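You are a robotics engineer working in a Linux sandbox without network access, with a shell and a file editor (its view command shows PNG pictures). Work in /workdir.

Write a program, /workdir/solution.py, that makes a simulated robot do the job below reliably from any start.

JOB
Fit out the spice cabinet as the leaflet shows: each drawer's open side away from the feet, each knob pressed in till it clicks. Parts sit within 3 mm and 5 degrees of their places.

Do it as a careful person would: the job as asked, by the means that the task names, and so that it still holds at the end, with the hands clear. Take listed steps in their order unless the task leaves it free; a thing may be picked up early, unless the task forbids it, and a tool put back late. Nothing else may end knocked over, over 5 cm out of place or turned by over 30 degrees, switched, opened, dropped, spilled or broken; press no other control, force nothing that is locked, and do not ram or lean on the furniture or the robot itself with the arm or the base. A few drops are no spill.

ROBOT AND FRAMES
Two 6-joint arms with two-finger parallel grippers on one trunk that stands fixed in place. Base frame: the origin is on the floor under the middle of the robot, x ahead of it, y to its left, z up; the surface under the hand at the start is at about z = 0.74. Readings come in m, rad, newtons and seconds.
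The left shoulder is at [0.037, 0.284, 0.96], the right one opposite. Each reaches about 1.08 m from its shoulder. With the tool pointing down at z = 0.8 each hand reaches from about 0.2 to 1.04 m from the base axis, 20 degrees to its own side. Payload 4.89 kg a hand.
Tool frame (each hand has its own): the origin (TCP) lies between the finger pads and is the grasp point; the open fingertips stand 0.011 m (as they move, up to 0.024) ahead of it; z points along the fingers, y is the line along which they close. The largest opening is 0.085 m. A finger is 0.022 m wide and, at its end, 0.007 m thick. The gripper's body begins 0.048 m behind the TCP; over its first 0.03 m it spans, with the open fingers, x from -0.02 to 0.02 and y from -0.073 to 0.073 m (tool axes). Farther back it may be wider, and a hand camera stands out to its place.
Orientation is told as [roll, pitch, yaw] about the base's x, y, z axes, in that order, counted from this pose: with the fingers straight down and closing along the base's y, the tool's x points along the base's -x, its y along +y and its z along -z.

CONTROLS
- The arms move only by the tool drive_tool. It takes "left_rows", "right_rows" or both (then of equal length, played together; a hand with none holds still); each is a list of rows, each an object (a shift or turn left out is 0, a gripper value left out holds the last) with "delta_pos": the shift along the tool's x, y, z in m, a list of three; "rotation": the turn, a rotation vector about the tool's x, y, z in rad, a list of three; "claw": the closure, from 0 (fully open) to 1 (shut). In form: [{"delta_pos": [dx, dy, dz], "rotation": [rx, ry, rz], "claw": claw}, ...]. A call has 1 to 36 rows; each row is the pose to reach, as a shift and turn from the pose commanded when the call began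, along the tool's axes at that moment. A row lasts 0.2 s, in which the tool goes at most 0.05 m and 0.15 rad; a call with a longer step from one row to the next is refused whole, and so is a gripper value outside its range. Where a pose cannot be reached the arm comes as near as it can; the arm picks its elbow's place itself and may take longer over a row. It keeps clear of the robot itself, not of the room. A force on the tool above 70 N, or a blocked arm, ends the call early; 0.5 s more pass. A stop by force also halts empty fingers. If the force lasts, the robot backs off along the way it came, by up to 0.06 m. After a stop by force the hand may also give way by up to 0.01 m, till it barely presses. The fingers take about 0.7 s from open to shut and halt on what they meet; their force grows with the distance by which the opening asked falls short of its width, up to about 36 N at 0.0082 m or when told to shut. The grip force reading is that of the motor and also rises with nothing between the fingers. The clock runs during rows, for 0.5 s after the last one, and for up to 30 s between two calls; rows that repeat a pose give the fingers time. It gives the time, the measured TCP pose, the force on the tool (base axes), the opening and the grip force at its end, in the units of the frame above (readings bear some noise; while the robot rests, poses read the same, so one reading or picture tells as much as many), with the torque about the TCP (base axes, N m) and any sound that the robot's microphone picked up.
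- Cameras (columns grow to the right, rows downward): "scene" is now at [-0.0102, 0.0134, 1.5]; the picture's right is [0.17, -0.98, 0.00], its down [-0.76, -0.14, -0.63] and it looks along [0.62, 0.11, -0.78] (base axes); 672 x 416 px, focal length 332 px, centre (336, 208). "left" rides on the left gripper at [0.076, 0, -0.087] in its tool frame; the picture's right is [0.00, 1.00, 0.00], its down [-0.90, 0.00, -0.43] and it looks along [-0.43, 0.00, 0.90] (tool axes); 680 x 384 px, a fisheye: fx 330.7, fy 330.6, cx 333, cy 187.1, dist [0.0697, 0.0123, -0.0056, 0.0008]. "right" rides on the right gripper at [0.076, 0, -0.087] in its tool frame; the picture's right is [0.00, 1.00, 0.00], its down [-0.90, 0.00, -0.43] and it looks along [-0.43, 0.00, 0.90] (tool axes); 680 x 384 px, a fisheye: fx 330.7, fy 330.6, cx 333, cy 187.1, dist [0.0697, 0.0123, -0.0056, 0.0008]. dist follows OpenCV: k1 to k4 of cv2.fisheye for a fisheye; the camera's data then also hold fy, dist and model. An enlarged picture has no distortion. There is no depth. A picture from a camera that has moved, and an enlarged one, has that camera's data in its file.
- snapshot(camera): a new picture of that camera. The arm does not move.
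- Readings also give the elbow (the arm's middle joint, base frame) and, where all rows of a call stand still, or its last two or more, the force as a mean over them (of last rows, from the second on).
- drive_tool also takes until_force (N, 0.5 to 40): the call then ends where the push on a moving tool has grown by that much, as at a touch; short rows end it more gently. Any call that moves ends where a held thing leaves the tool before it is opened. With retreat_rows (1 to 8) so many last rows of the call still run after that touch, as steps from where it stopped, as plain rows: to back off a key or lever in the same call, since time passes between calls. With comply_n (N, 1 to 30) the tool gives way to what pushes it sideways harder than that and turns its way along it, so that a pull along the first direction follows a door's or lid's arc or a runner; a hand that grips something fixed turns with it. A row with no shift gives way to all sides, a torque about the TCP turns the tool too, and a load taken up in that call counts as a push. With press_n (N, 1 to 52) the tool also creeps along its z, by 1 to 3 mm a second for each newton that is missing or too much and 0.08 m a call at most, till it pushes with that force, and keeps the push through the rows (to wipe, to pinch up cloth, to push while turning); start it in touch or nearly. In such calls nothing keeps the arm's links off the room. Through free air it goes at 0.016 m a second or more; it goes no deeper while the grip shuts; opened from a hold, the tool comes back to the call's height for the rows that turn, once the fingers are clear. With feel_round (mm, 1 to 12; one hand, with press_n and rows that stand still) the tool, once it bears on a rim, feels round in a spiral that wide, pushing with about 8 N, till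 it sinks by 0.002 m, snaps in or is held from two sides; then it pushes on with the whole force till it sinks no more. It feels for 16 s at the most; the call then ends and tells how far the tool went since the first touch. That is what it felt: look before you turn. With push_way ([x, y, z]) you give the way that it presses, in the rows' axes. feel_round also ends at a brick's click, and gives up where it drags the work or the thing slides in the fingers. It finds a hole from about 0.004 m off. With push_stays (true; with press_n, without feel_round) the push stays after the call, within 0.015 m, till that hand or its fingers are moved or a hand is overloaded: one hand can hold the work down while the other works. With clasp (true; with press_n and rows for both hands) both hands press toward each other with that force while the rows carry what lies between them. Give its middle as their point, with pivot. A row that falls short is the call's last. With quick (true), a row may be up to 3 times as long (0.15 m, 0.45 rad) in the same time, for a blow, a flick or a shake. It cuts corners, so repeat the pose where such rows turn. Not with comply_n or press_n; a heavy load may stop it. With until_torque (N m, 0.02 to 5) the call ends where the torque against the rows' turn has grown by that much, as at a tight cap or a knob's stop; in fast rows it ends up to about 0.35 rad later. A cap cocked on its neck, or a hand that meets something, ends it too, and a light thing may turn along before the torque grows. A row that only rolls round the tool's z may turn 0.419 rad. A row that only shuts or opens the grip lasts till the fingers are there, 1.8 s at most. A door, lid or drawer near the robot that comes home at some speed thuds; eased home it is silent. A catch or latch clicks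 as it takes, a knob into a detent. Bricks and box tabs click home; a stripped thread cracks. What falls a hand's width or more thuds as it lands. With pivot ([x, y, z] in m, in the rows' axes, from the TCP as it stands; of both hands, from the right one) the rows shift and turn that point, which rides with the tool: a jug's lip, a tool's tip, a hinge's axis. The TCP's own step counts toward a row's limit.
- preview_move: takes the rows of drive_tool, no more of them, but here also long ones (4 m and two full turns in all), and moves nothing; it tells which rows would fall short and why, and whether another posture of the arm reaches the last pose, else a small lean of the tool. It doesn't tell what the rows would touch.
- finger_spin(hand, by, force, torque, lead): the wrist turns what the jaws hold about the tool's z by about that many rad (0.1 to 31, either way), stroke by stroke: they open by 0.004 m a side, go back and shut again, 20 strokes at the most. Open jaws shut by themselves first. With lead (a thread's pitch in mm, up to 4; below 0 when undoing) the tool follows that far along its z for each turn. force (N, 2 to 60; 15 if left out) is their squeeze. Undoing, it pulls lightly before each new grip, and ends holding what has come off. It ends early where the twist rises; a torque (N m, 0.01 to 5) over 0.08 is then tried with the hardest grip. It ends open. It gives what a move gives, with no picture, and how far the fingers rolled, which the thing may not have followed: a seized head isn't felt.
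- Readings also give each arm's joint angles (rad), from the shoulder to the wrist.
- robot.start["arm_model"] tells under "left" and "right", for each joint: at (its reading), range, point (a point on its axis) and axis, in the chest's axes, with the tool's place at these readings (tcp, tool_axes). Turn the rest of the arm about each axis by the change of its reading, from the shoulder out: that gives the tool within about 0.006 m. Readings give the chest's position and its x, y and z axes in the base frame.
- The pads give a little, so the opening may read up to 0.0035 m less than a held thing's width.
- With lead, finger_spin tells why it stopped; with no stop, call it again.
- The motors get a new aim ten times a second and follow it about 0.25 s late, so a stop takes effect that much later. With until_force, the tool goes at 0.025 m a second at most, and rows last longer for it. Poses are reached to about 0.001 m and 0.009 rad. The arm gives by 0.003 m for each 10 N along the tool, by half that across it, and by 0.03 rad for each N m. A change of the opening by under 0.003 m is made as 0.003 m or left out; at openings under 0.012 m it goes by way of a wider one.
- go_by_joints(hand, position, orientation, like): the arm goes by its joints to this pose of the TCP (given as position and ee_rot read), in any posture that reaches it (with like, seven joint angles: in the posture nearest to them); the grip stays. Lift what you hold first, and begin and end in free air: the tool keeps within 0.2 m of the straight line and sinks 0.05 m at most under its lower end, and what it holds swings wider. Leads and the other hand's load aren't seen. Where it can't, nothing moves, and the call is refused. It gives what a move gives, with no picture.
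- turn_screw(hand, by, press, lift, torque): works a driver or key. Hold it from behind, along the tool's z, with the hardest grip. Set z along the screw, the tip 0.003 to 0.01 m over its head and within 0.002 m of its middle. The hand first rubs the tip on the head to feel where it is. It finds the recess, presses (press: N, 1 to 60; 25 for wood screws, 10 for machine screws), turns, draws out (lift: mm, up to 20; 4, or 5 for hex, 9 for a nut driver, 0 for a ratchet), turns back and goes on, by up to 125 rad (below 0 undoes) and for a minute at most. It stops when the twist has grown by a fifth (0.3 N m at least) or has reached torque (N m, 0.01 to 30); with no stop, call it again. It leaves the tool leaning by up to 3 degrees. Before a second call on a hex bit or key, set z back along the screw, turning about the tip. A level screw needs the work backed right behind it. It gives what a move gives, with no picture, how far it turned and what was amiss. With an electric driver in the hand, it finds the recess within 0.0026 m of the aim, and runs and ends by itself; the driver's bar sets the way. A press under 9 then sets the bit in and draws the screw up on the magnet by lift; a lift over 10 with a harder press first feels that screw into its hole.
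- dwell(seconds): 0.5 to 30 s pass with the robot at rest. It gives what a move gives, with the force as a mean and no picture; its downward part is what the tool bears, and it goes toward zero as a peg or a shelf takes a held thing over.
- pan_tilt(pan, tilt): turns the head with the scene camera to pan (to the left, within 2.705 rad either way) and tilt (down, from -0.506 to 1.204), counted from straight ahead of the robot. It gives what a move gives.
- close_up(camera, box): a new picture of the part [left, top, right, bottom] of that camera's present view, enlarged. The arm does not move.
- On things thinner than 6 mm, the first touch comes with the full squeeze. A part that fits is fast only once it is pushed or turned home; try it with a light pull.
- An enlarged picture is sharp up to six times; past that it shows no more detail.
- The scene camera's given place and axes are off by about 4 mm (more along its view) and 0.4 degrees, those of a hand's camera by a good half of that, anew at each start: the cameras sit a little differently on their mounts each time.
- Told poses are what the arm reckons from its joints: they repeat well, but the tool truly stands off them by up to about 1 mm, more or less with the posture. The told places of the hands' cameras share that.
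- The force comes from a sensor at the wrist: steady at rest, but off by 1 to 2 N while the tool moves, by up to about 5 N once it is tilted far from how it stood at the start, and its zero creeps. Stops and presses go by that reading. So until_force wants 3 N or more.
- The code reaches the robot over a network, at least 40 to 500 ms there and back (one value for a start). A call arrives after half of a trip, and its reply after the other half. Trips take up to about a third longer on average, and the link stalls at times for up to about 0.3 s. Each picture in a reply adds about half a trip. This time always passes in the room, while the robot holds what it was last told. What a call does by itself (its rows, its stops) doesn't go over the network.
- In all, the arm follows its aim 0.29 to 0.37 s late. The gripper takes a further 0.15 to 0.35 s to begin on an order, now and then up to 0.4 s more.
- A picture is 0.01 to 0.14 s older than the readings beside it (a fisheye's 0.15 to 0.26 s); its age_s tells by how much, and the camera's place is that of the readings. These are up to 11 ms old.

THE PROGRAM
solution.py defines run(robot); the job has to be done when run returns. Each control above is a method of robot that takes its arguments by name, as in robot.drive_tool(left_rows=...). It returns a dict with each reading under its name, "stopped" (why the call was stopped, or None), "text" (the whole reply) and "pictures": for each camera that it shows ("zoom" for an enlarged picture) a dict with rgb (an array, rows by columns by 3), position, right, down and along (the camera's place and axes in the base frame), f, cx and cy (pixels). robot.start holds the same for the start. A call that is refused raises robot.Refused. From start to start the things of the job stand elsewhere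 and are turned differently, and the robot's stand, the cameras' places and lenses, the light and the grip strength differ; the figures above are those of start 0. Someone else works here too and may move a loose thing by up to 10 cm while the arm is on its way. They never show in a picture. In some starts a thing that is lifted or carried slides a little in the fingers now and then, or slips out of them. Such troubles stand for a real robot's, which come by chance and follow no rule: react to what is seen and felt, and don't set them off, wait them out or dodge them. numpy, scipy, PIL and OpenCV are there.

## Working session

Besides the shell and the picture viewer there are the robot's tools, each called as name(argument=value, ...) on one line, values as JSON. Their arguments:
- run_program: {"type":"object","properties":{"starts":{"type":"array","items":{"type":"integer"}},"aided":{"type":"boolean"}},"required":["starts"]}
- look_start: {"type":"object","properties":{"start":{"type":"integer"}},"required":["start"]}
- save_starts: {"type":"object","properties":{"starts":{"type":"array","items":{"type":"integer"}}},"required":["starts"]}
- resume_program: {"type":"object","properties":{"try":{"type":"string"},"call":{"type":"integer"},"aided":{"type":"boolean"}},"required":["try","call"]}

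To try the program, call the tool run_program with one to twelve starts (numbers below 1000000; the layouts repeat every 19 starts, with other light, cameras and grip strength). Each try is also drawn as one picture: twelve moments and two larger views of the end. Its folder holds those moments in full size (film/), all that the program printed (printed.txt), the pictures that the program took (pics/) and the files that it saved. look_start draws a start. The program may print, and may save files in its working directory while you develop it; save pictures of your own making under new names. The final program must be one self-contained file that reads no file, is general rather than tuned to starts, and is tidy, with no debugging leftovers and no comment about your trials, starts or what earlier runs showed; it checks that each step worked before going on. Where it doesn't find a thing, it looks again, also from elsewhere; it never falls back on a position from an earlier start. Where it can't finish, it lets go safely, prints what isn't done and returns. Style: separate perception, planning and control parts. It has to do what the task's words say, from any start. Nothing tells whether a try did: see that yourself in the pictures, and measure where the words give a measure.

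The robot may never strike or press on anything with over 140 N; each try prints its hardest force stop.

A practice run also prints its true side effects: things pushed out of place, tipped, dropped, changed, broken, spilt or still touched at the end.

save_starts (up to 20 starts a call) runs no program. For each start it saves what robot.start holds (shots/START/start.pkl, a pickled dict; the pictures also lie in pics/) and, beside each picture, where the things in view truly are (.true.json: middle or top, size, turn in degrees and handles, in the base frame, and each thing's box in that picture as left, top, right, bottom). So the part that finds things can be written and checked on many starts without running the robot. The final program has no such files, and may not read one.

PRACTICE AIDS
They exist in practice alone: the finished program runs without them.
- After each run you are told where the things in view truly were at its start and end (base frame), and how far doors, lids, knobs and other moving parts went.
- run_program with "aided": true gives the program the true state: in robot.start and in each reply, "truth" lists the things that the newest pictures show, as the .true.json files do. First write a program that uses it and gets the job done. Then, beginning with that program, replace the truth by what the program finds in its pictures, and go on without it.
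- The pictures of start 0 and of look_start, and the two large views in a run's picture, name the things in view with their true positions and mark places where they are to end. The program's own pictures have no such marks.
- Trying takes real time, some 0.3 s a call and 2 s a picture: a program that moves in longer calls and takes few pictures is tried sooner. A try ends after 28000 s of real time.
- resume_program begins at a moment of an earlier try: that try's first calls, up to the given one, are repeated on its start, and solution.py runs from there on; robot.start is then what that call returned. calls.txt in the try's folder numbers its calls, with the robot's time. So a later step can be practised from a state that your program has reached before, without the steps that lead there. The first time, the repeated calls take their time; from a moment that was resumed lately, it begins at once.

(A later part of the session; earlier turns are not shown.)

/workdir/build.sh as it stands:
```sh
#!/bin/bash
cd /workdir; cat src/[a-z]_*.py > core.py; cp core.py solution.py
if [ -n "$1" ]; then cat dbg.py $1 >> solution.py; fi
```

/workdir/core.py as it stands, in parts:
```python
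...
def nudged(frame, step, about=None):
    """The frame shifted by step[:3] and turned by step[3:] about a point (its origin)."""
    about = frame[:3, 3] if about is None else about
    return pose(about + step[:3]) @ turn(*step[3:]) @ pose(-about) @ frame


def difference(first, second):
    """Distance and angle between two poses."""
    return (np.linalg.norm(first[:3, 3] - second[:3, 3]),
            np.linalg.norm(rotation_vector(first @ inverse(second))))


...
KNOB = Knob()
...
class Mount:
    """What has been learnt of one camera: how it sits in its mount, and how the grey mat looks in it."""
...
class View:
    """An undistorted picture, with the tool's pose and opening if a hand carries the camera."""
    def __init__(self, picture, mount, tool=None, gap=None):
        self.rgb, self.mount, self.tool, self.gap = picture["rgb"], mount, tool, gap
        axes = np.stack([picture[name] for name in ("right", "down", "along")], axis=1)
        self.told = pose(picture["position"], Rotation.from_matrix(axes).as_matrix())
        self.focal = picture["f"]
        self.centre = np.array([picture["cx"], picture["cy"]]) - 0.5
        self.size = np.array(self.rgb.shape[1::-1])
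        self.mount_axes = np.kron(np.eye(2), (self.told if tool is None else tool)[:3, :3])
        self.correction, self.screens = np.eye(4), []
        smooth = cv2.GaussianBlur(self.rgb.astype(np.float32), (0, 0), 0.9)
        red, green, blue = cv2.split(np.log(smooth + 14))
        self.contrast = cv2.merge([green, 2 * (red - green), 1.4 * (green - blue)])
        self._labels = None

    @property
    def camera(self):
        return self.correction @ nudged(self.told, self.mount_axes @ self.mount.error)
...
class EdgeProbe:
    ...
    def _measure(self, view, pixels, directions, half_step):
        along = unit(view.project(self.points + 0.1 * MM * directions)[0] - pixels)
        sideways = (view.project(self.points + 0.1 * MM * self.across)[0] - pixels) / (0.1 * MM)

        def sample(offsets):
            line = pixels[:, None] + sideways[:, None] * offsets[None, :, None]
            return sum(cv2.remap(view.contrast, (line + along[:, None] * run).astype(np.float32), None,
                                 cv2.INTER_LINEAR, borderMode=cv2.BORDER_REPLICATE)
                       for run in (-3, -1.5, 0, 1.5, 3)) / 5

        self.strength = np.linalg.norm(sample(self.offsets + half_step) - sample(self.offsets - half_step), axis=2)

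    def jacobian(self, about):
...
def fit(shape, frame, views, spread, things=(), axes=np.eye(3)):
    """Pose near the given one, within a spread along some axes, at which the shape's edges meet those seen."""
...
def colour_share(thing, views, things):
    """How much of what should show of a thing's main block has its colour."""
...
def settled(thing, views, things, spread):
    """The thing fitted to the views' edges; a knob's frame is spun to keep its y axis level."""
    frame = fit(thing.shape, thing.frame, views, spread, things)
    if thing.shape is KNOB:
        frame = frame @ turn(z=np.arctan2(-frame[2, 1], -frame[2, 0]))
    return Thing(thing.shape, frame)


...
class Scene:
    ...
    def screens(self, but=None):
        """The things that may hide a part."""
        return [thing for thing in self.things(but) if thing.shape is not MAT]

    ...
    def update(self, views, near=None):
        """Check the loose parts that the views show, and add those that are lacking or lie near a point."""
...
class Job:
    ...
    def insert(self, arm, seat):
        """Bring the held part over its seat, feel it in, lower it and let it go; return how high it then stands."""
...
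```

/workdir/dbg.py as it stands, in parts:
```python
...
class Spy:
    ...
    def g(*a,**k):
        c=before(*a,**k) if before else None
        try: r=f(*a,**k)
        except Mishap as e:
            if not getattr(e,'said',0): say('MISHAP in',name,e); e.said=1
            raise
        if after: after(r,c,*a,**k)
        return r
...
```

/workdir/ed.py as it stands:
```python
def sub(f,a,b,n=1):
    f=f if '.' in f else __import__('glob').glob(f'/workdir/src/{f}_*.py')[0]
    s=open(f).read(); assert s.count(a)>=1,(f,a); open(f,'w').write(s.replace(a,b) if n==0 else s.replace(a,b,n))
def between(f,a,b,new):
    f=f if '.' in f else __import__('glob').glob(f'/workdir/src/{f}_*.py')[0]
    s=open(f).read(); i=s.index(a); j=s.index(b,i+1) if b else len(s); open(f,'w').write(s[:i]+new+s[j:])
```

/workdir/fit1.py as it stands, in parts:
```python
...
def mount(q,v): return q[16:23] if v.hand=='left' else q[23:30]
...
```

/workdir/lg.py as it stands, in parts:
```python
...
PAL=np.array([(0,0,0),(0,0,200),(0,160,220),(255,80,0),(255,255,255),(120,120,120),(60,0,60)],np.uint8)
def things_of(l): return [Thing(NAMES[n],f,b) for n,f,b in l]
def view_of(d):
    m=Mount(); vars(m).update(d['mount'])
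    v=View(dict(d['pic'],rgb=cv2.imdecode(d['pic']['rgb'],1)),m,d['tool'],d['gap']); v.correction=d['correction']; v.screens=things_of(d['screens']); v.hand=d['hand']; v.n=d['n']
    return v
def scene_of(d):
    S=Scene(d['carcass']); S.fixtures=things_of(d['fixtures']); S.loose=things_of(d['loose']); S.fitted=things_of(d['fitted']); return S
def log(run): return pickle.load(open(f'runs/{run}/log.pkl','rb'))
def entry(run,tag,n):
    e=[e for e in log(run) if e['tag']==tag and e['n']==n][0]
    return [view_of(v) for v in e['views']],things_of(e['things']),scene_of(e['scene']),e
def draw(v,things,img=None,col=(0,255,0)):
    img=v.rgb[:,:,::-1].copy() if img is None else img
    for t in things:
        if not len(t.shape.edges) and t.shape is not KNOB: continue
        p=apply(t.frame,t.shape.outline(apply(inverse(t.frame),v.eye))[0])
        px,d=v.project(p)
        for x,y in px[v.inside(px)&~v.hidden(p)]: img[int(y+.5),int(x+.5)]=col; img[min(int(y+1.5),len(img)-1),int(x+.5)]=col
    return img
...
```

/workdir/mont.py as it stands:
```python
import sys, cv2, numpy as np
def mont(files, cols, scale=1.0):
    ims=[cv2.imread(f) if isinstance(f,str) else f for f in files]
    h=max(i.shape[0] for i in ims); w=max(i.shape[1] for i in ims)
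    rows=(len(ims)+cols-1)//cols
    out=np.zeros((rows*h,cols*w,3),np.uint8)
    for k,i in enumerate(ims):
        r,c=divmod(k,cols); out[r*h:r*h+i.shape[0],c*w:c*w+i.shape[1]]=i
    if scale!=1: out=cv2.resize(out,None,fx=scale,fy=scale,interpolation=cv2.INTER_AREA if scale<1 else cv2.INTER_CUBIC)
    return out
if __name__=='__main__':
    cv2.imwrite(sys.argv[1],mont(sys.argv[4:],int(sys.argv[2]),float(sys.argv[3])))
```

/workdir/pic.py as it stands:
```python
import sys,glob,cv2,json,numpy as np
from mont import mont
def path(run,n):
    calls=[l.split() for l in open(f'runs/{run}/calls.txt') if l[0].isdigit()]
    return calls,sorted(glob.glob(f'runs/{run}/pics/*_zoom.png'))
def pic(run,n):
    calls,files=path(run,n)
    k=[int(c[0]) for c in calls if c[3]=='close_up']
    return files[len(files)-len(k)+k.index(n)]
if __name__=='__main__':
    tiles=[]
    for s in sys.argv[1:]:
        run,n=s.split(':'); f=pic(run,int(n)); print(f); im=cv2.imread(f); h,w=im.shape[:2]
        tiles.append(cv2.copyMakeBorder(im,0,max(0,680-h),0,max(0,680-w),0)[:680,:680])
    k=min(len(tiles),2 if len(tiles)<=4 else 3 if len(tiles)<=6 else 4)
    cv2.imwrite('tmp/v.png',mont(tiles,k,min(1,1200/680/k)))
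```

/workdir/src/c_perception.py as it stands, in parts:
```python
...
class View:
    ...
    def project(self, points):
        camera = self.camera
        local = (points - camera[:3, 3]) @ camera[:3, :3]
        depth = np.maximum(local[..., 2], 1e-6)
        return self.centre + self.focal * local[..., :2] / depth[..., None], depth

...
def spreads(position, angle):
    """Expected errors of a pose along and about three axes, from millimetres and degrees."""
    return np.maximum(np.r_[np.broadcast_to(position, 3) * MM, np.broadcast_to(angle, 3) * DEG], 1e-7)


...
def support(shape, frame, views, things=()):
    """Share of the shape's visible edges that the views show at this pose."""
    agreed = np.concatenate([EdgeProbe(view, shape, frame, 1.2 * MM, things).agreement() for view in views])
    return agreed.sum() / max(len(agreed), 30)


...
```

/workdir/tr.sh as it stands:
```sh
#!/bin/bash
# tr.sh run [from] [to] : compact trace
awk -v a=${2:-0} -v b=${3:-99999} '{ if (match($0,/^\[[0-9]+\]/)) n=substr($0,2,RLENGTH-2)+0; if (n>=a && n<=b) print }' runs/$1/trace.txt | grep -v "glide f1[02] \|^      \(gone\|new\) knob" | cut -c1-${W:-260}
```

View /workdir/runs/016_start7/film.png

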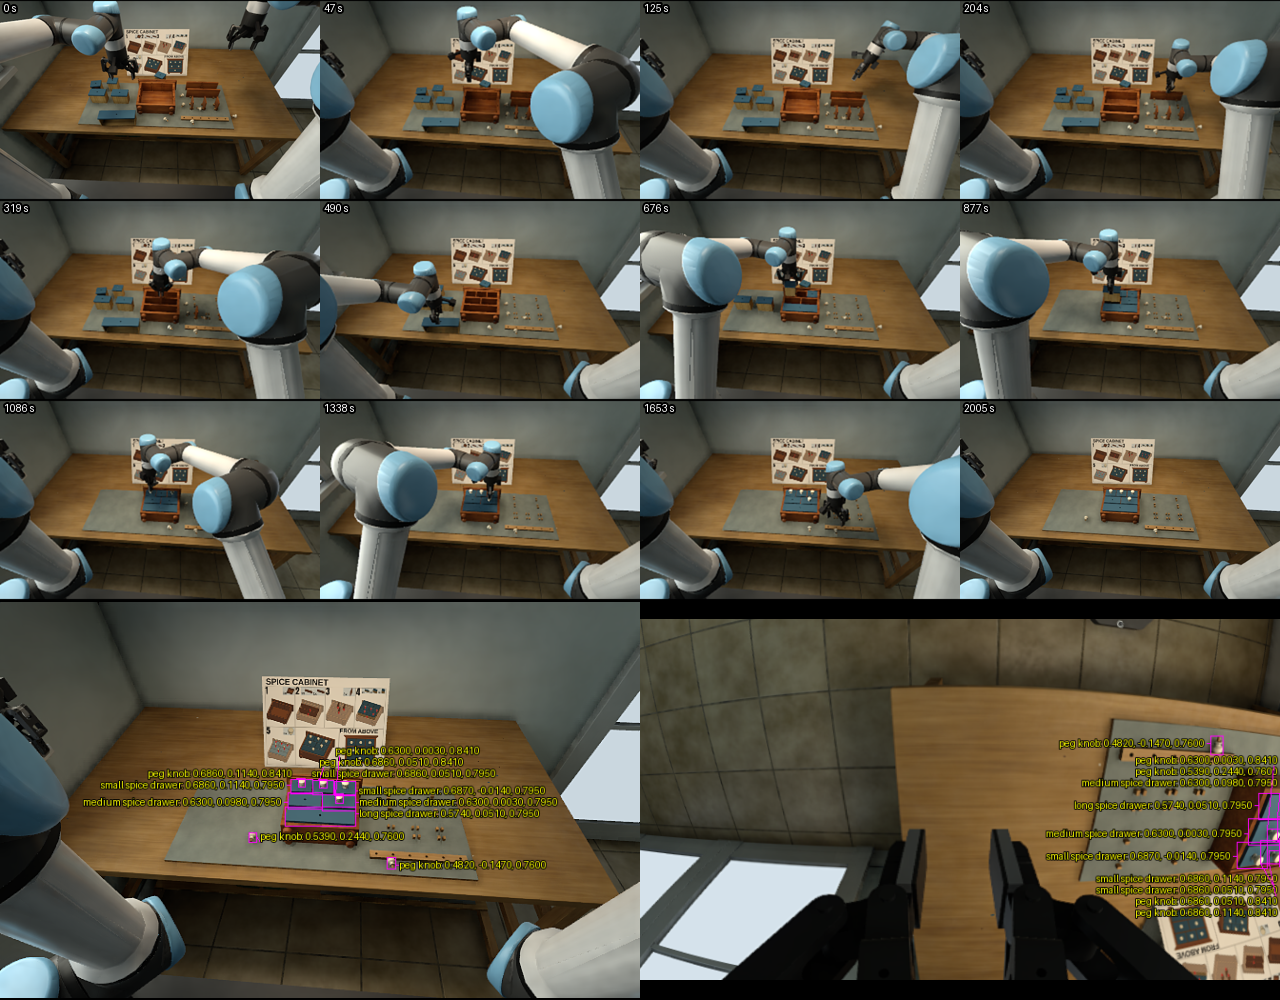

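```bash
cd /workdir; export OMP_NUM_THREADS=1; ./build.sh x0.py; cat > t_k3.py <<'E'
from lg import *
tiles=[]
for n in (496,639,712,740):
    V,T,S,e=entry('016_start7','update',n)
    t=min(S.loose,key=lambda t:np.linalg.norm(t.middle-e['near']))
    for v in V:
        c=v.project(t.middle)[0].astype(int); h=110
        def crop(im): return cv2.resize(cv2.copyMakeBorder(im,h,h,h,h,0)[c[1]:c[1]+2*h,c[0]:c[0]+2*h],(330,330))
        tiles+= [crop(draw(v,[t])),crop(PAL[v.labels])]
        o=S.screens(t); t2=settled(t,V,o,spreads(3,3))
        print(n,v.hand,'col %.2f sup %.2f'%(colour_share(t2,[v],o),support(KNOB,t2.frame,[v],o)),v.mount.level,v.mount.grey)
cv2.imwrite('tmp/v.png',mont(tiles,4,1))
E
python t_k3.py
```

```text
496 right col 0.28 sup 0.87 101.0 [0.00995016 0.18232155]
496 right col 0.06 sup 0.95 101.0 [0.00995016 0.18232155]
639 right col 0.57 sup 0.95 101.0 [0.00995016 0.18232155]
639 right col 0.23 sup 0.94 101.0 [0.00995016 0.18232155]
712 right col 0.19 sup 0.87 101.0 [0.00995016 0.18232155]
712 right col 0.15 sup 0.98 101.0 [0.00995016 0.18232155]
740 right col 0.21 sup 0.90 101.0 [0.00995016 0.18232155]
740 right col 0.24 sup 0.91 101.0 [0.00995016 0.18232155]
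```

View /workdir/tmp/v.png

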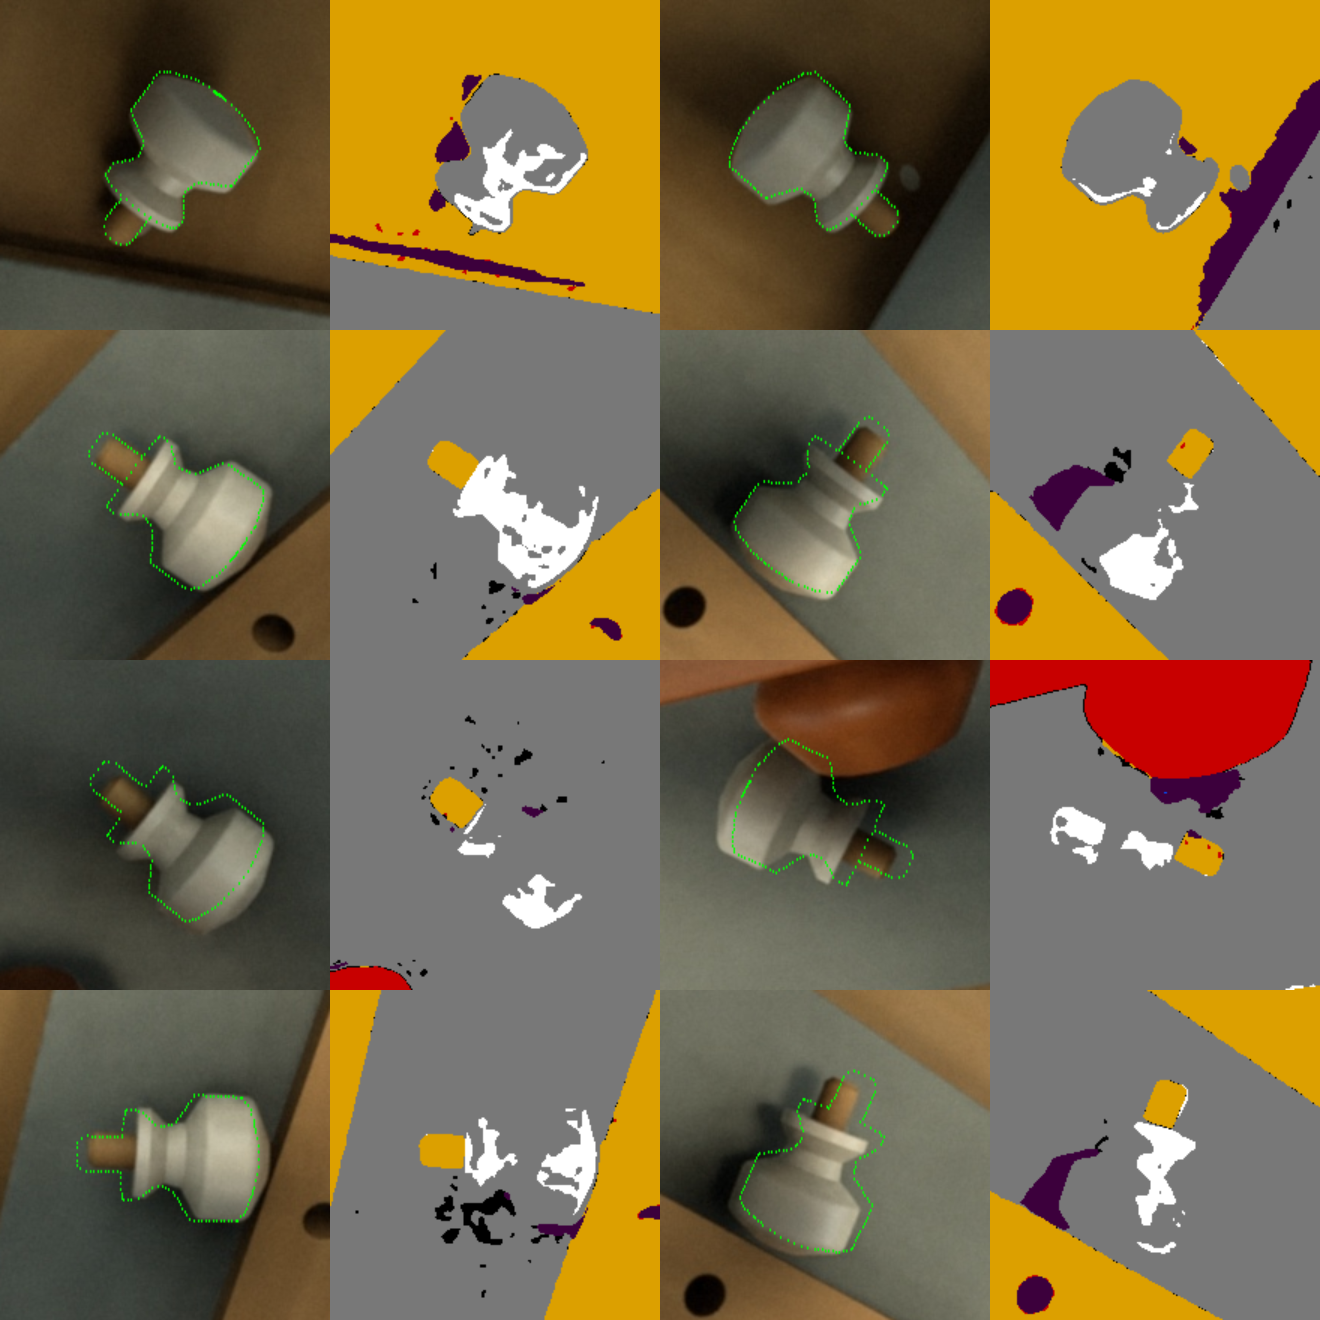

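```bash
cd /workdir; cat runs/016_start9/printed.txt | sort | uniq -c; grep -v "align\|feel \|glide f1[02]\| knob \[" runs/016_start9/trace.txt | awk '/did not get hold/{f=1} {a[NR]=$0} END{for(i=1;i<=NR;i++) if (a[i]~/did not get hold/){s=i;break}; for(i=s-8;i<s+60;i++) print a[i]}' | cut -c1-190
```

```text
      1 Not fitted: 1 x small drawer, 6 x knob
      3 the fingers did not get hold of the small drawer
[407]    pressed 0.1
[409]    inspect small drawer [536.0,214.0,795.0] tilt0.0 b0.93 ~small spice  e[-0.1,1.5,-0.0] tilt0 dyaw0.0 [-0.6,-0.1,0.0][0.0,-0.0,-0.1]
[409] ATTEMPT small drawer [536.5,150.5,833.5] cpu151
[413]  update 20s 
      gone small drawer [676.0,237.0,773.0] tilt88.8 b0.70 ~small spice  e[0.6,-2.8,3.9] tilt88 dyaw164.9 
      new small drawer [675.0,242.0,772.0] tilt88.4 b0.72 ~small spice  e[-0.2,1.9,3.5] tilt88 dyaw-13.5
[413]  refine True small drawer [674.0,242.0,772.0] tilt88.6 b0.71 ~small spice  e[-0.5,2.0,3.3] tilt88 dyaw168.9 [None, -0.3]
[413]  take left c0.3 w60 pick7(cam-0.0) place0 rel0.0
[419] MISHAP in take the fingers did not get hold of the small drawer
[419]  RECOVER
[420]  LOOK_ROUND [674.0,242.0,772.0]
[424]  update 16s 
      gone small drawer [673.0,234.0,773.0] tilt94.0 b0.52 ~small spice  e[-2.2,-4.8,4.0] tilt88 dyaw-90.3
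[424] ATTEMPT small drawer [536.5,150.5,833.5] cpu189
[424]  SEARCH
[442]  update 44s 
      gone medium drawer [478.0,360.0,786.0] tilt1.1 b0.83 ~medium spice e[3.3,0.0,-1.4] tilt0 dyaw179.2 
      new small drawer [676.0,243.0,773.0] tilt84.9 b0.73 ~small spice  e[0.9,3.8,3.9] tilt88 dyaw-178.5 
      new medium drawer [478.0,359.0,785.0] tilt0.9 b0.77 ~medium spice e[3.0,-0.6,-2.0] tilt0 dyaw179.9 
[442] ATTEMPT small drawer [536.5,150.5,833.5] cpu234
[447]  update 9s 
      gone small drawer [676.0,240.0,771.0] tilt88.8 b0.77 ~small spice  e[0.9,1.4,1.5] tilt88 dyaw-179.7 
      new small drawer [676.0,239.0,769.0] tilt88.1 b0.71 ~small spice  e[1.3,0.2,0.2] tilt88 dyaw7.6
[447]  refine True small drawer [676.0,239.0,769.0] tilt88.4 b0.72 ~small spice  e[1.0,0.2,0.2] tilt88 dyaw6.5 [None, -0.03]
[447]  take left c0.4 w60 pick14(cam-0.0) place0 rel0.0
[454] MISHAP in take the fingers did not get hold of the small drawer
[454]  RECOVER
[455]  LOOK_ROUND [676.0,239.0,769.0]
[459]  update 17s 
      gone small drawer [672.0,242.0,771.0] tilt91.4 b0.49 ~small spice  e[-2.4,3.8,1.7] tilt88 dyaw-19.4
[459] ATTEMPT small drawer [536.5,150.5,833.5] cpu261
[459]  SEARCH
[476]  update 80s 
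      gone medium drawer [474.0,361.0,787.0] tilt0.8 b0.86 ~medium spice e[-1.4,0.8,-0.1] tilt0 dyaw179.7 
      new medium drawer [474.0,360.0,786.0] tilt0.9 b0.82 ~medium spice e[-0.7,0.5,-1.1] tilt0 dyaw-179.8 
[476] ATTEMPT small drawer [536.5,150.5,833.5] cpu342
[476]  SEARCH
[494]  update 51s 
[494] ATTEMPT small drawer [536.5,150.5,833.5] cpu394
[494]  SEARCH
[512]  update 75s 
      gone medium drawer [474.0,358.0,786.0] tilt0.7 b0.87 ~medium spice e[-0.7,-2.0,-1.0] tilt0 dyaw179.9 
      new medium drawer [474.0,358.0,786.0] tilt0.9 b0.82 ~medium spice e[-0.6,-2.1,-0.9] tilt0 dyaw-179.8 
[512] ATTEMPT small drawer [536.5,150.5,833.5] cpu470
[512]  SEARCH
[530]  update 30s 
      new small drawer [674.0,241.0,768.0] tilt87.9 b0.78 ~small spice  e[-0.2,2.8,-1.1] tilt88 dyaw25.4
[530] ATTEMPT small drawer [536.5,150.5,833.5] cpu501
[535]  update 10s 
      gone small drawer [673.0,243.0,773.0] tilt88.5 b0.66 ~small spice  e[-0.9,5.0,4.1] tilt88 dyaw36.1 
      new small drawer [674.0,238.0,769.0] tilt88.4 b0.77 ~small spice  e[0.3,0.3,-0.2] tilt88 dyaw6.6
[535]  refine True small drawer [674.0,238.0,769.0] tilt88.3 b0.77 ~small spice  e[0.2,0.3,-0.2] tilt88 dyaw6.7 [None, 0.01]
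[535]  take left c0.4 w60 pick15(cam-0.0) place0 rel0.0
[541] MISHAP in take the fingers did not get hold of the small drawer
[541]  RECOVER
[542]  LOOK_ROUND [674.0,238.0,769.0]
[546]  update 18s 
      gone small drawer [672.0,240.0,772.0] tilt91.3 b0.49 ~small spice  e[-2.4,3.8,2.9] tilt88 dyaw-20.5
[546] ATTEMPT medium drawer [480.6,102.5,833.5] cpu531
[550]  update 4s 
      gone medium drawer [475.0,491.0,788.0] tilt0.9 b0.85 ~medium spice e[-0.4,1.1,0.6] tilt0 dyaw0.4 
      new medium drawer [475.0,490.0,788.0] tilt0.3 b0.90 ~medium spice e[-0.4,0.4,0.8] tilt0 dyaw0.1
[550]  refine True medium drawer [475.0,490.0,788.0] tilt0.3 b0.90 ~medium spice e[-0.4,0.4,0.8] tilt0 dyaw0.1 [0.68, -0.07]
[550]  take left c1.4 w51 pick0(cam+0.0) place0 rel23.0
[555]    taken gap50.9 refit [2.0,0.1,-0.2][-0.5,0.4,-0.4] off [-0.2,0.0,-0.0][0.0,-0.2,0.0]
[559]    in_hand [0.9,1.2,0.5][0.9,0.7,0.2] medium drawer [480.0,103.0,876.0] tilt1.3 b0.95 ~medium spice e[1.3,-0.1,-0.7] tilt1 dyaw-0.2 ['0.95', '0.78']
[584]    pressed -0.0
[587]    inspect medium drawer [480.0,103.0,795.0] tilt0.0 b0.93 ~medium spice e[0.7,0.6,-1.0] tilt0 dyaw0.4 [-0.9,0.2,0.0][-0.0,-0.0,0.3]
```

View /workdir/runs/016_start9/film.png

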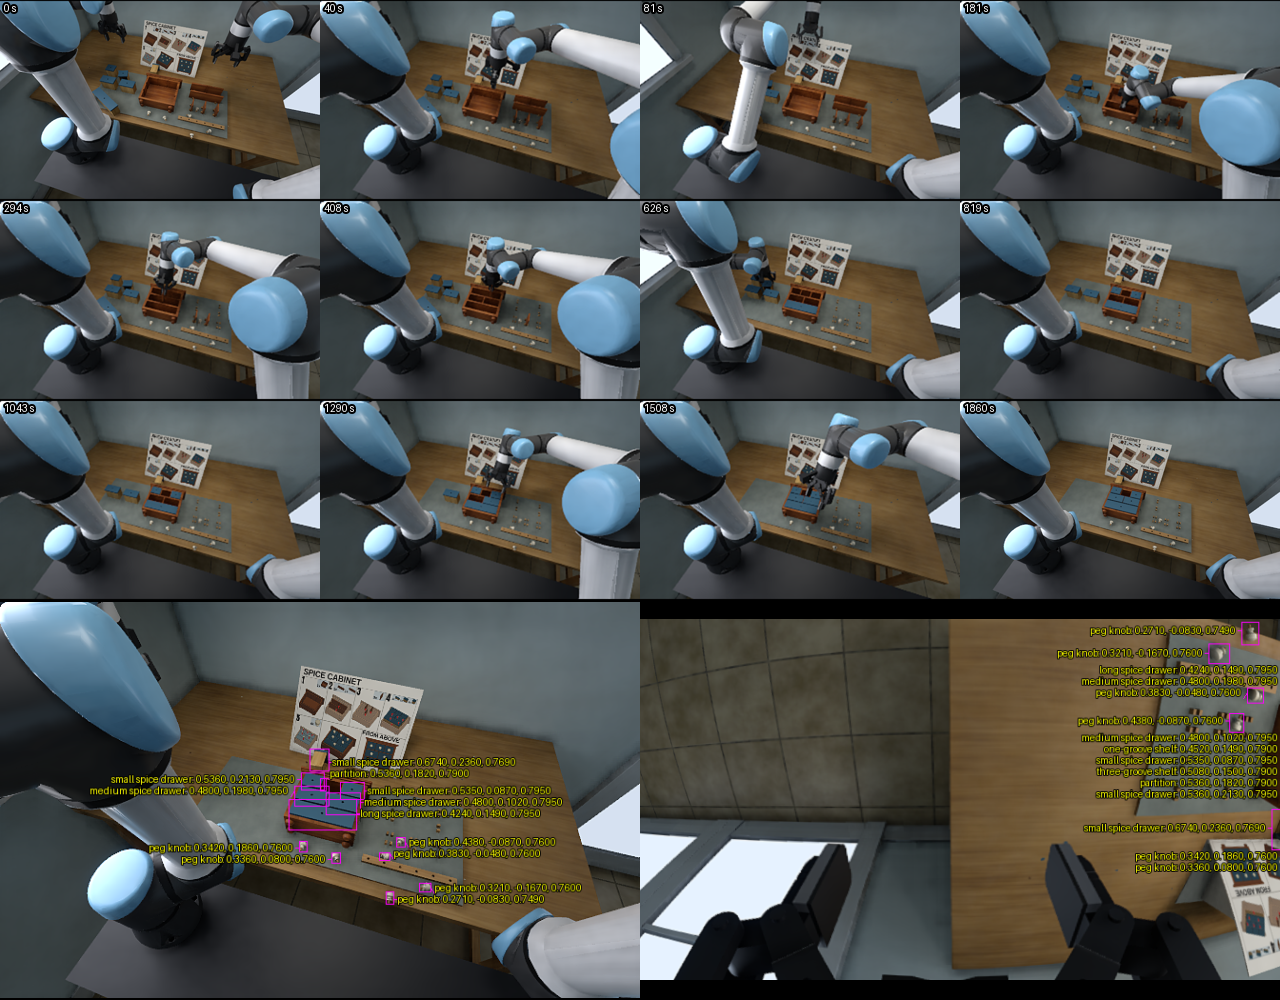

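```bash
cd /workdir; export OMP_NUM_THREADS=1; python lg.py 016_start9 refine:413 refine:535; grep -n "^41[6-9] \|^54[01] " runs/016_start9/calls.txt | cut -c1-200
```

```text
416:416 775.7 s drive_tool
417:417 777.6 s drive_tool
418:418 779.1 s drive_tool
419:419 780.4 s drive_tool
540:540 1191.3 s drive_tool
541:541 1192.6 s drive_tool
```

View /workdir/tmp/v.png

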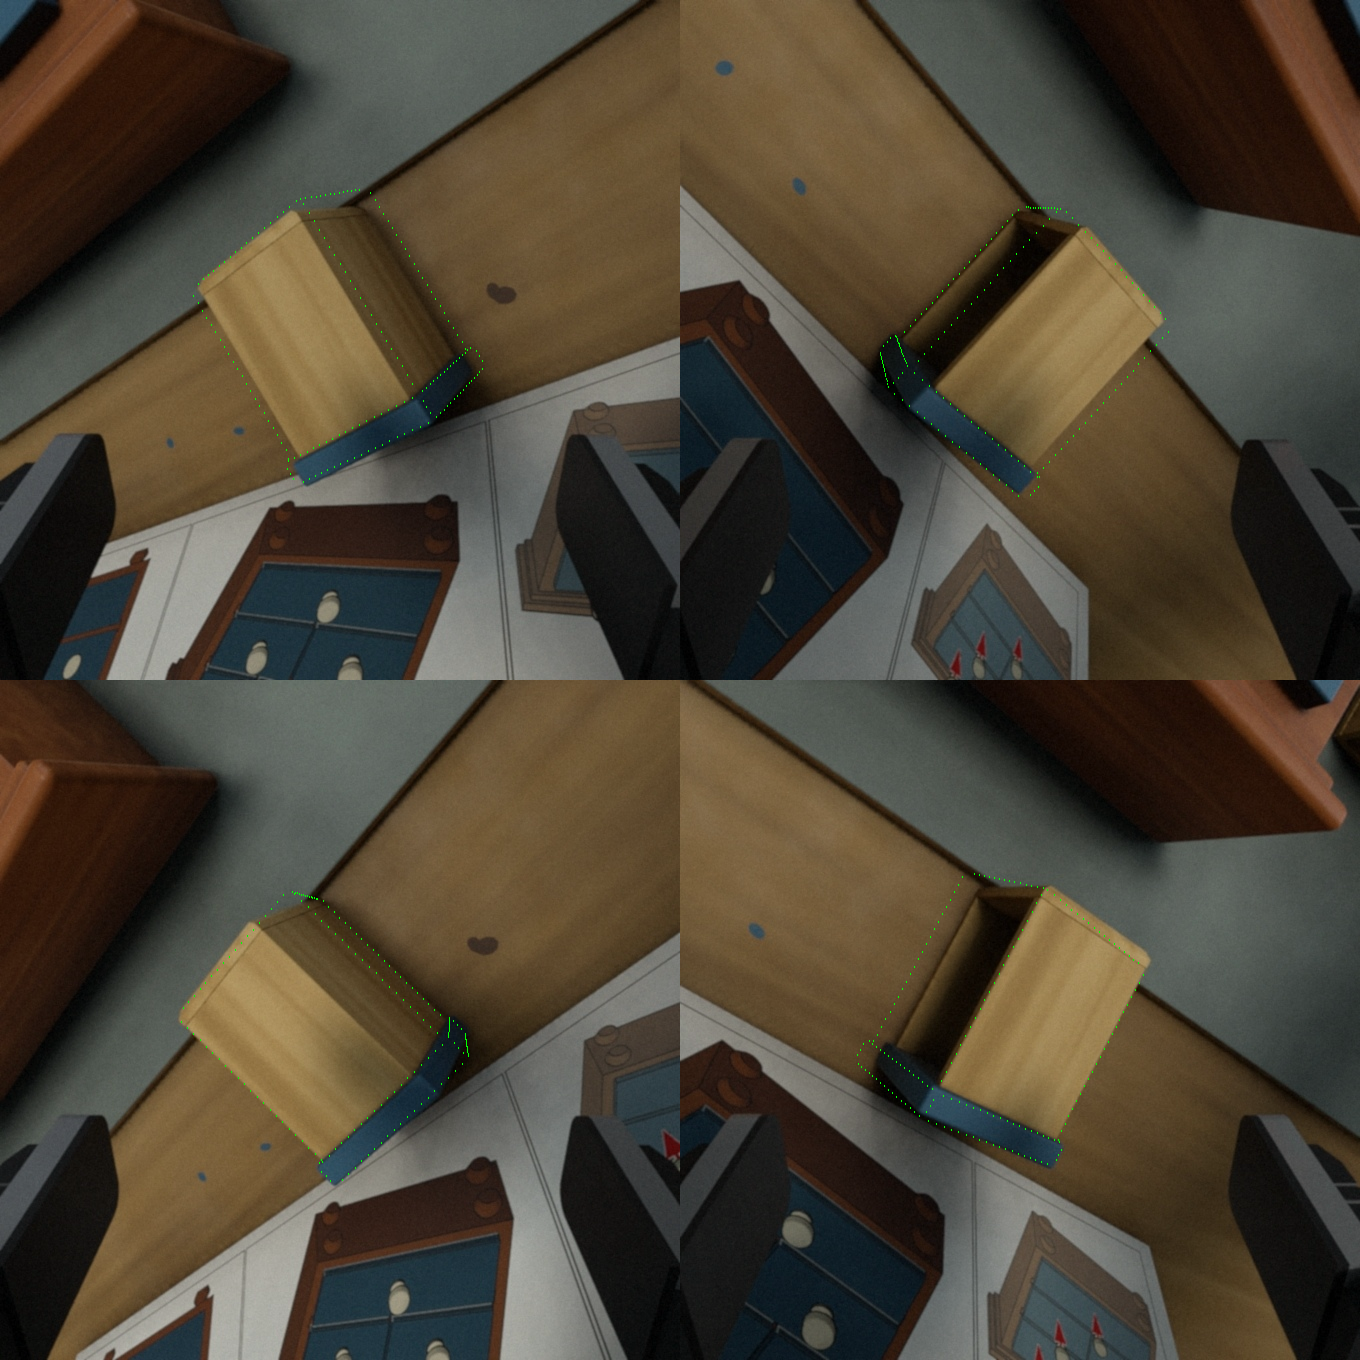

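```bash
cd /workdir; export OMP_NUM_THREADS=1; W=150 ./tr.sh 016_start6 50 135 | grep -v "knob\|align\|drawer"; python - <<'E'
from lg import *
for r in ('016_start6','016_start4'):
    print([(e['tag'],e['n'],len(e['views'])) for e in log(r)][:30])
E
```

```text
[53]  update 2s 
[53]  refine True three-groove shelf [626.0,-275.0,783.0] tilt0.3 b0.89 ~one-groove s e[0.7,0.5,-1.2] tilt0 dyaw179.6
[53] ATTEMPT one-groove shelf [552.0,0.5,823.3] cpu76
[57]  update 1s
[57]  refine True three-groove shelf [685.0,-275.0,783.0] tilt0.3 b0.93 ~three-groove e[0.2,0.5,-1.2] tilt0 dyaw-0.5
[57] ATTEMPT one-groove shelf [552.0,0.5,823.3] cpu77
[61]  update 2s 
[61]  refine True three-groove shelf [685.0,-275.0,783.0] tilt0.2 b0.92 ~three-groove e[0.3,0.4,-1.3] tilt0 dyaw-0.4
[61] ATTEMPT one-groove shelf [552.0,0.5,823.3] cpu79
[65]  update 1s
[65]  refine True three-groove shelf [625.0,-274.0,782.0] tilt0.1 b0.90 ~one-groove s e[0.2,0.7,-1.5] tilt0 dyaw179.6
[65] ATTEMPT one-groove shelf [552.0,0.5,823.3] cpu80
[69]  update 1s
[69]  refine True three-groove shelf [686.0,-274.0,782.0] tilt0.2 b0.92 ~three-groove e[0.5,0.6,-1.5] tilt0 dyaw-0.4
[69] ATTEMPT one-groove shelf [552.0,0.5,823.3] cpu81
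[73]  update 1s
[73]  refine True three-groove shelf [625.0,-273.0,783.0] tilt0.3 b0.88 ~one-groove s e[0.4,1.6,-0.7] tilt0 dyaw-0.4
[73] ATTEMPT one-groove shelf [552.0,0.5,823.3] cpu83
[77]  update 1s
[77]  refine True three-groove shelf [685.0,-274.0,783.0] tilt0.5 b0.94 ~three-groove e[0.4,0.8,-1.5] tilt0 dyaw-0.2
[77] ATTEMPT one-groove shelf [552.0,0.5,823.3] cpu84
[81]  update 1s
[81]  refine True three-groove shelf [626.0,-275.0,783.0] tilt0.4 b0.87 ~one-groove s e[0.7,0.5,-1.2] tilt0 dyaw179.7
[81] ATTEMPT three-groove shelf [608.0,0.2,823.3] cpu85
[85]  update 1s
[85]  refine True three-groove shelf [685.0,-274.0,783.0] tilt0.2 b0.96 ~three-groove e[0.1,0.7,-1.3] tilt0 dyaw-0.4
[85]  take right c0.0 w10 pick0(cam-0.0) place0 rel0.0
[92]    taken gap10.1 refit [0.9,-0.2,0.2][0.4,0.3,0.0] off [0.1,0.0,0.1][0.0,-0.1,0.0]
[93]    ! drive_tool stopped in row 14 (right hand): the held thing left the tool; the commanded pose is now the measured one ['stopped in row 14 (rig
[93] MISHAP in insert the three-groove shelf has slipped from the fingers
[93]  RECOVER
[93]  UNLOAD
[94] MISHAP in unload the three-groove shelf has slipped from the fingers
[97]    inspect three-groove shelf [612.0,2.0,788.0] tilt0.1 b0.75 [3.6,2.1,0.0][-0.0,0.1,1.6]
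[100]    pressed -11.8
[100] MISHAP in finish the three-groove shelf is not in its seat
[100]  RECOVER
[102] END cpu86
[('update', 49, 7), ('updated', 49, 7), ('update', 53, 2), ('refine', 53, 2), ('update', 57, 2), ('refine', 57, 2), ('update', 61, 2), ('refine', 61, 2), ('update', 65, 2), ('refine', 65, 2), ('update', 69, 2), ('refine', 69, 2), ('update', 73, 2), ('refine', 73, 2), ('update', 77, 2), ('refine', 77, 2), ('update', 81, 2), ('refine', 81, 2), ('update', 85, 2), ('refine', 85, 2)]
[('update', 49, 7), ('updated', 49, 7), ('update', 53, 2), ('refine', 53, 2), ('update', 69, 2), ('update', 73, 2), ('refine', 73, 2), ('update', 77, 2), ('refine', 77, 2), ('update', 81, 2), ('refine', 81, 2), ('in_hand', 92, 2), ('in_hand', 115, 2), ('in_hand', 119, 2), ('update', 144, 2), ('update', 148, 2), ('refine', 148, 2), ('update', 152, 2), ('refine', 152, 2), ('update', 156, 2), ('refine', 156, 2), ('update', 160, 2), ('refine', 160, 2), ('update', 164, 2), ('refine', 164, 2), ('in_hand', 174, 1), ('update', 184, 2), ('refine', 184, 2), ('update', 188, 2), ('refine', 188, 2)]
```

```bash
cd /workdir; export OMP_NUM_THREADS=1; python pic.py 016_start6:97 016_start6:56 016_start6:57 016_start6:65 2>&1 | tail -5; sed -n 50,103p runs/016_start6/calls.txt | awk '{printf "%s:%s ",$1,$4}'
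```

```text
                          ~~~^^^^^^^^^^^^
  File "/workdir/pic.py", line 9, in pic
    return files[len(files)-len(k)+k.index(n)]
                                   ~~~~~~~^^^
ValueError: 56 is not in list
50:drive_tool 51:close_up 52:drive_tool 53:close_up 54:drive_tool 55:close_up 56:drive_tool 57:close_up 58:drive_tool 59:close_up 60:drive_tool 61:close_up 62:drive_tool 63:close_up 64:drive_tool 65:close_up 66:drive_tool 67:close_up 68:drive_tool 69:close_up 70:drive_tool 71:close_up 72:drive_tool 73:close_up 74:drive_tool 75:close_up 76:drive_tool 77:close_up 78:drive_tool 79:close_up 80:drive_tool 81:close_up 82:drive_tool 83:close_up 84:drive_tool 85:close_up 86:drive_tool 87:close_up 88:drive_tool 89:drive_tool 90:drive_tool 91:drive_tool 92:drive_tool 93:drive_tool 94:drive_tool 95:drive_tool 96:drive_tool 97:close_up 98:drive_tool 99:drive_tool 100:drive_tool 101:drive_tool 102:drive_tool 
```

```bash
cd /workdir; export OMP_NUM_THREADS=1; python pic.py 016_start6:97 016_start6:51 016_start6:53 016_start6:55 >/dev/null
```

```text
(no output)
```

View /workdir/tmp/v.png

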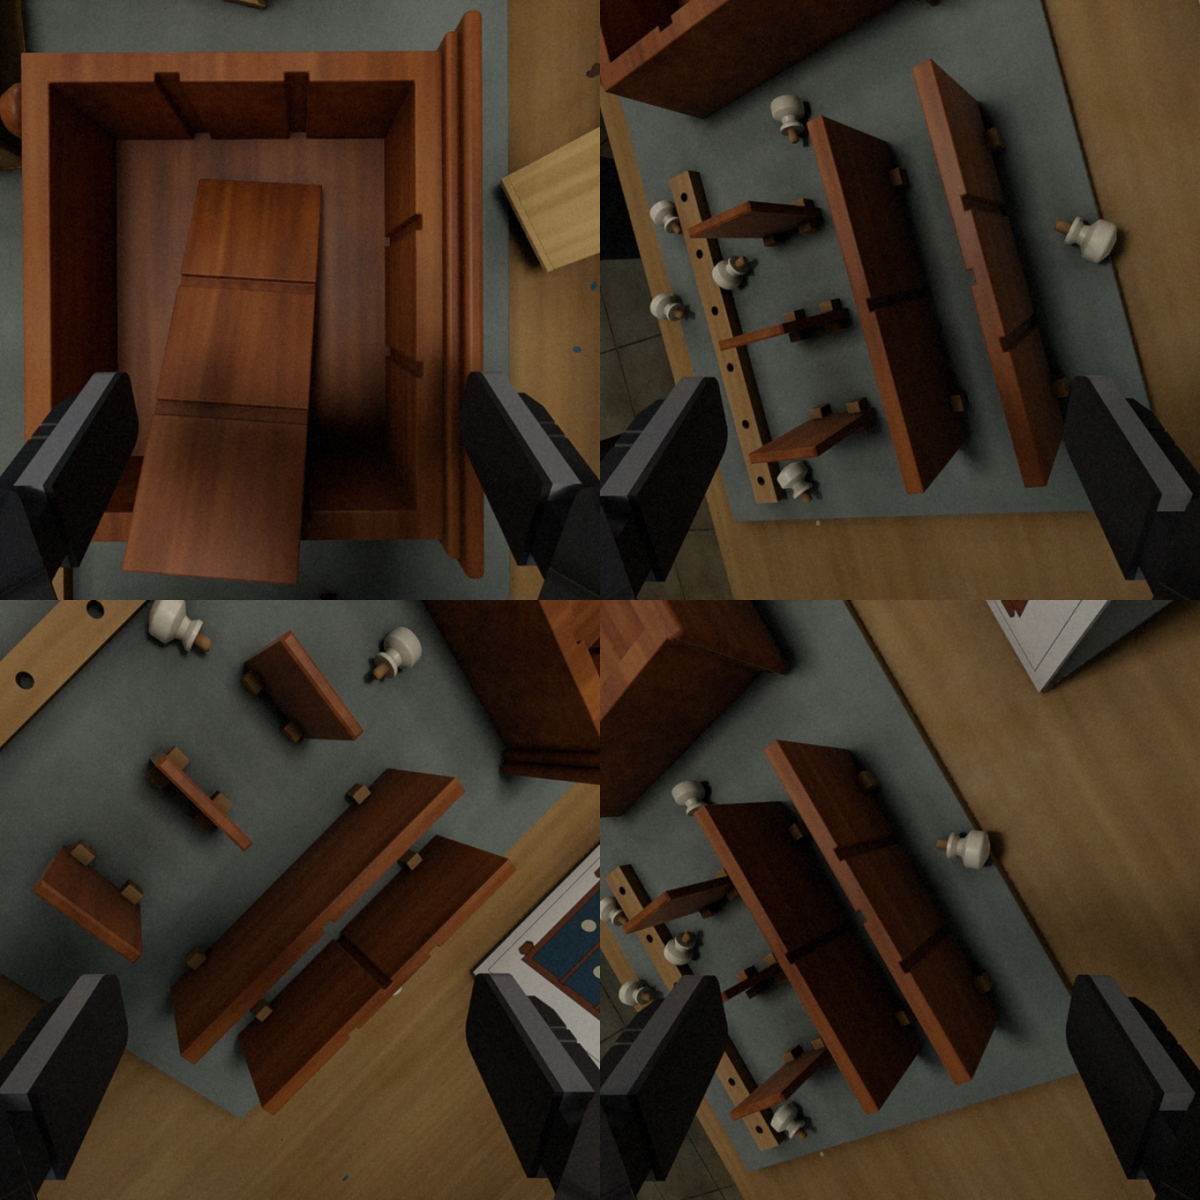

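```bash
cd /workdir; export OMP_NUM_THREADS=1; cat > t_noise.py <<'E'
from lg import *
import glob
for run in ('015_start0','015_start2','015_start3','016_start4','016_start5','016_start6','016_start7','016_start8','016_start9'):
    L=log(run); out=[]
    for e in [e for e in L if e['tag']=='refine'][:1]+[e for e in L if e['tag']=='in_hand'][:1]:
        for d in e['views'][-1:]:
            v=view_of(d); c=v.contrast
            k=cv2.blur(c,(1,7)); g=np.linalg.norm(k[:,2:]-k[:,:-2],axis=2); b=np.exp(c[:,1:-1,0])-14
            out.append(v.hand+' '+' '.join('%d:%.3f'%(lo,np.median(g[(b>lo)&(b<hi)])) for lo,hi in ((3,10),(10,18),(18,30),(30,50),(50,90),(90,200)) if ((b>lo)&(b<hi)).sum()>2000))
    print(run,' | '.join(out))
E
python t_noise.py
```

```text
015_start0 right 3:0.083 10:0.065 18:0.060 30:0.057 50:0.021 90:0.023 | scene 3:0.071 10:0.053 18:0.039 30:0.034 50:0.017 90:0.009
015_start2 right 3:0.091 10:0.040 18:0.027 30:0.024 50:0.014 90:0.006 | scene 3:0.067 10:0.052 18:0.030 30:0.024 50:0.018 90:0.009
015_start3 right 3:0.071 10:0.049 18:0.042 30:0.049 50:0.017 90:0.012 | scene 3:0.048 10:0.033 18:0.024 30:0.026 50:0.021 90:0.007
016_start4 right 3:0.096 10:0.040 18:0.041 30:0.036 50:0.036 90:0.010 | scene 3:0.072 10:0.051 18:0.033 30:0.031 50:0.025 90:0.009
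016_start5 right 3:0.058 10:0.041 18:0.030 30:0.020 50:0.013 90:0.009 | scene 3:0.094 10:0.032 18:0.026 30:0.020 50:0.019 90:0.008
016_start6 right 3:0.082 10:0.063 18:0.057 30:0.061 50:0.020 90:0.023
016_start7 right 3:0.089 10:0.057 18:0.043 30:0.046 50:0.020 90:0.012 | scene 3:0.081 10:0.071 18:0.045 30:0.035 50:0.027 90:0.012
016_start8 right 3:0.079 10:0.061 18:0.062 30:0.048 50:0.020 90:0.016 | scene 3:0.043 10:0.033 18:0.029 30:0.035 50:0.011 90:0.008
016_start9 right 3:0.107 10:0.045 18:0.033 30:0.034 50:0.013 90:0.008 | scene 3:0.109 10:0.060 18:0.034 30:0.023 50:0.019 90:0.008
```

```bash
cd /workdir; export OMP_NUM_THREADS=1; mkdir -p old; cp -r src old/src4; cp core.py old/core4.py; python - <<'E'
from ed import *
sub('c','''        red, green, blue = cv2.split(np.log(smooth + 14))
        self.contrast = cv2.merge([green, 2 * (red - green), 1.4 * (green - blue)])
''','''        red, green, blue = cv2.split(np.log(smooth + 14))
        self.contrast = cv2.merge([np.log(smooth.mean(2) + 14), 2 * (red - green), 1.4 * (green - blue)])
        ripple = np.abs(np.diff(cv2.blur(self.contrast, (1, 7))[::4, ::2], axis=1))[:, ::2]
        grain = cv2.medianBlur(np.minimum(1000 * ripple, 255).astype(np.uint8), 7).astype(np.float32) / 1000
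        self.trust = cv2.resize(0.009 / np.maximum(grain, 0.009), tuple(self.size))
''')
sub('c','''        self.strength = np.linalg.norm(sample(self.offsets + half_step) - sample(self.offsets - half_step), axis=2)
''','''        trust = view.trust[tuple(pixels.round().astype(int).T[::-1])][:, None]
        self.strength = np.linalg.norm(trust * (sample(self.offsets + half_step) - sample(self.offsets - half_step)), axis=2)
''')
E
./build.sh x0.py
cat > t_sup.py <<'E'
import sys
sys.path.insert(0,'old')
import core4
from lg import *
RUNS=('015_start0','015_start2','015_start3','016_start4','016_start5','016_start6','016_start7','016_start8','016_start9')
def v4(d):
    m=core4.Mount(); vars(m).update(d['mount'])
    v=core4.View(dict(d['pic'],rgb=cv2.imdecode(d['pic']['rgb'],1)),m,d['tool'],d['gap']); v.correction=d['correction']; v.screens=things_of(d['screens']); return v
res={}
for run in RUNS:
    seen={}
    for e in log(run):
        if e['tag'] not in ('refine','in_hand'): continue
        t=things_of(e['things'])[0]; kind=(e['tag'],t.shape.name.split()[-1]); seen[kind]=seen.get(kind,0)+1
        if seen[kind]>2: continue
        S=scene_of(e['scene']); o=[x for x in S.screens() if difference(x.frame,t.frame)[0]>0.003]
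        row=[]
        for M,mk in ((core4,v4),(sys.modules['core'],view_of)):
            V=[mk(d) for d in e['views']]
            f=M.fit(t.shape,t.frame,V,spreads(0.5,0.5),o)
            g=M.fit(t.shape,nudged(t.frame,np.array([.009,.009,.007,.1,.1,.15])),V,spreads(1,1),o)
            row+=[M.support(t.shape,f,V,o),M.support(t.shape,g,V,o)]
        res.setdefault(kind,[]).append(row)
for k,r in res.items():
    r=np.array(r); print(k,len(r),'old true min/med %.2f %.2f false med/max %.2f %.2f | new true %.2f %.2f false %.2f %.2f'%(r[:,0].min(),np.median(r[:,0]),np.median(r[:,1]),r[:,1].max(),r[:,2].min(),np.median(r[:,2]),np.median(r[:,3]),r[:,3].max()))
E
python t_sup.py
```

```text
('refine', 'shelf') 18 old true min/med 0.76 0.83 false med/max 0.45 0.56 | new true 0.56 0.77 false 0.16 0.38
('in_hand', 'shelf') 16 old true min/med 0.90 0.94 false med/max 0.50 0.56 | new true 0.87 0.92 false 0.35 0.46
('refine', 'partition') 14 old true min/med 0.76 0.92 false med/max 0.39 0.51 | new true 0.75 0.86 false 0.27 0.32
('in_hand', 'partition') 14 old true min/med 0.90 0.95 false med/max 0.65 0.81 | new true 0.64 0.85 false 0.43 0.57
('refine', 'drawer') 12 old true min/med 0.73 0.87 false med/max 0.26 0.37 | new true 0.69 0.85 false 0.17 0.23
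('in_hand', 'drawer') 12 old true min/med 0.84 0.93 false med/max 0.36 0.51 | new true 0.75 0.93 false 0.23 0.30
('refine', 'knob') 6 old true min/med 0.74 0.87 false med/max 0.16 0.47 | new true 0.69 0.82 false 0.12 0.22
('in_hand', 'knob') 6 old true min/med 0.91 0.93 false med/max 0.44 0.68 | new true 0.79 0.86 false 0.25 0.33
```

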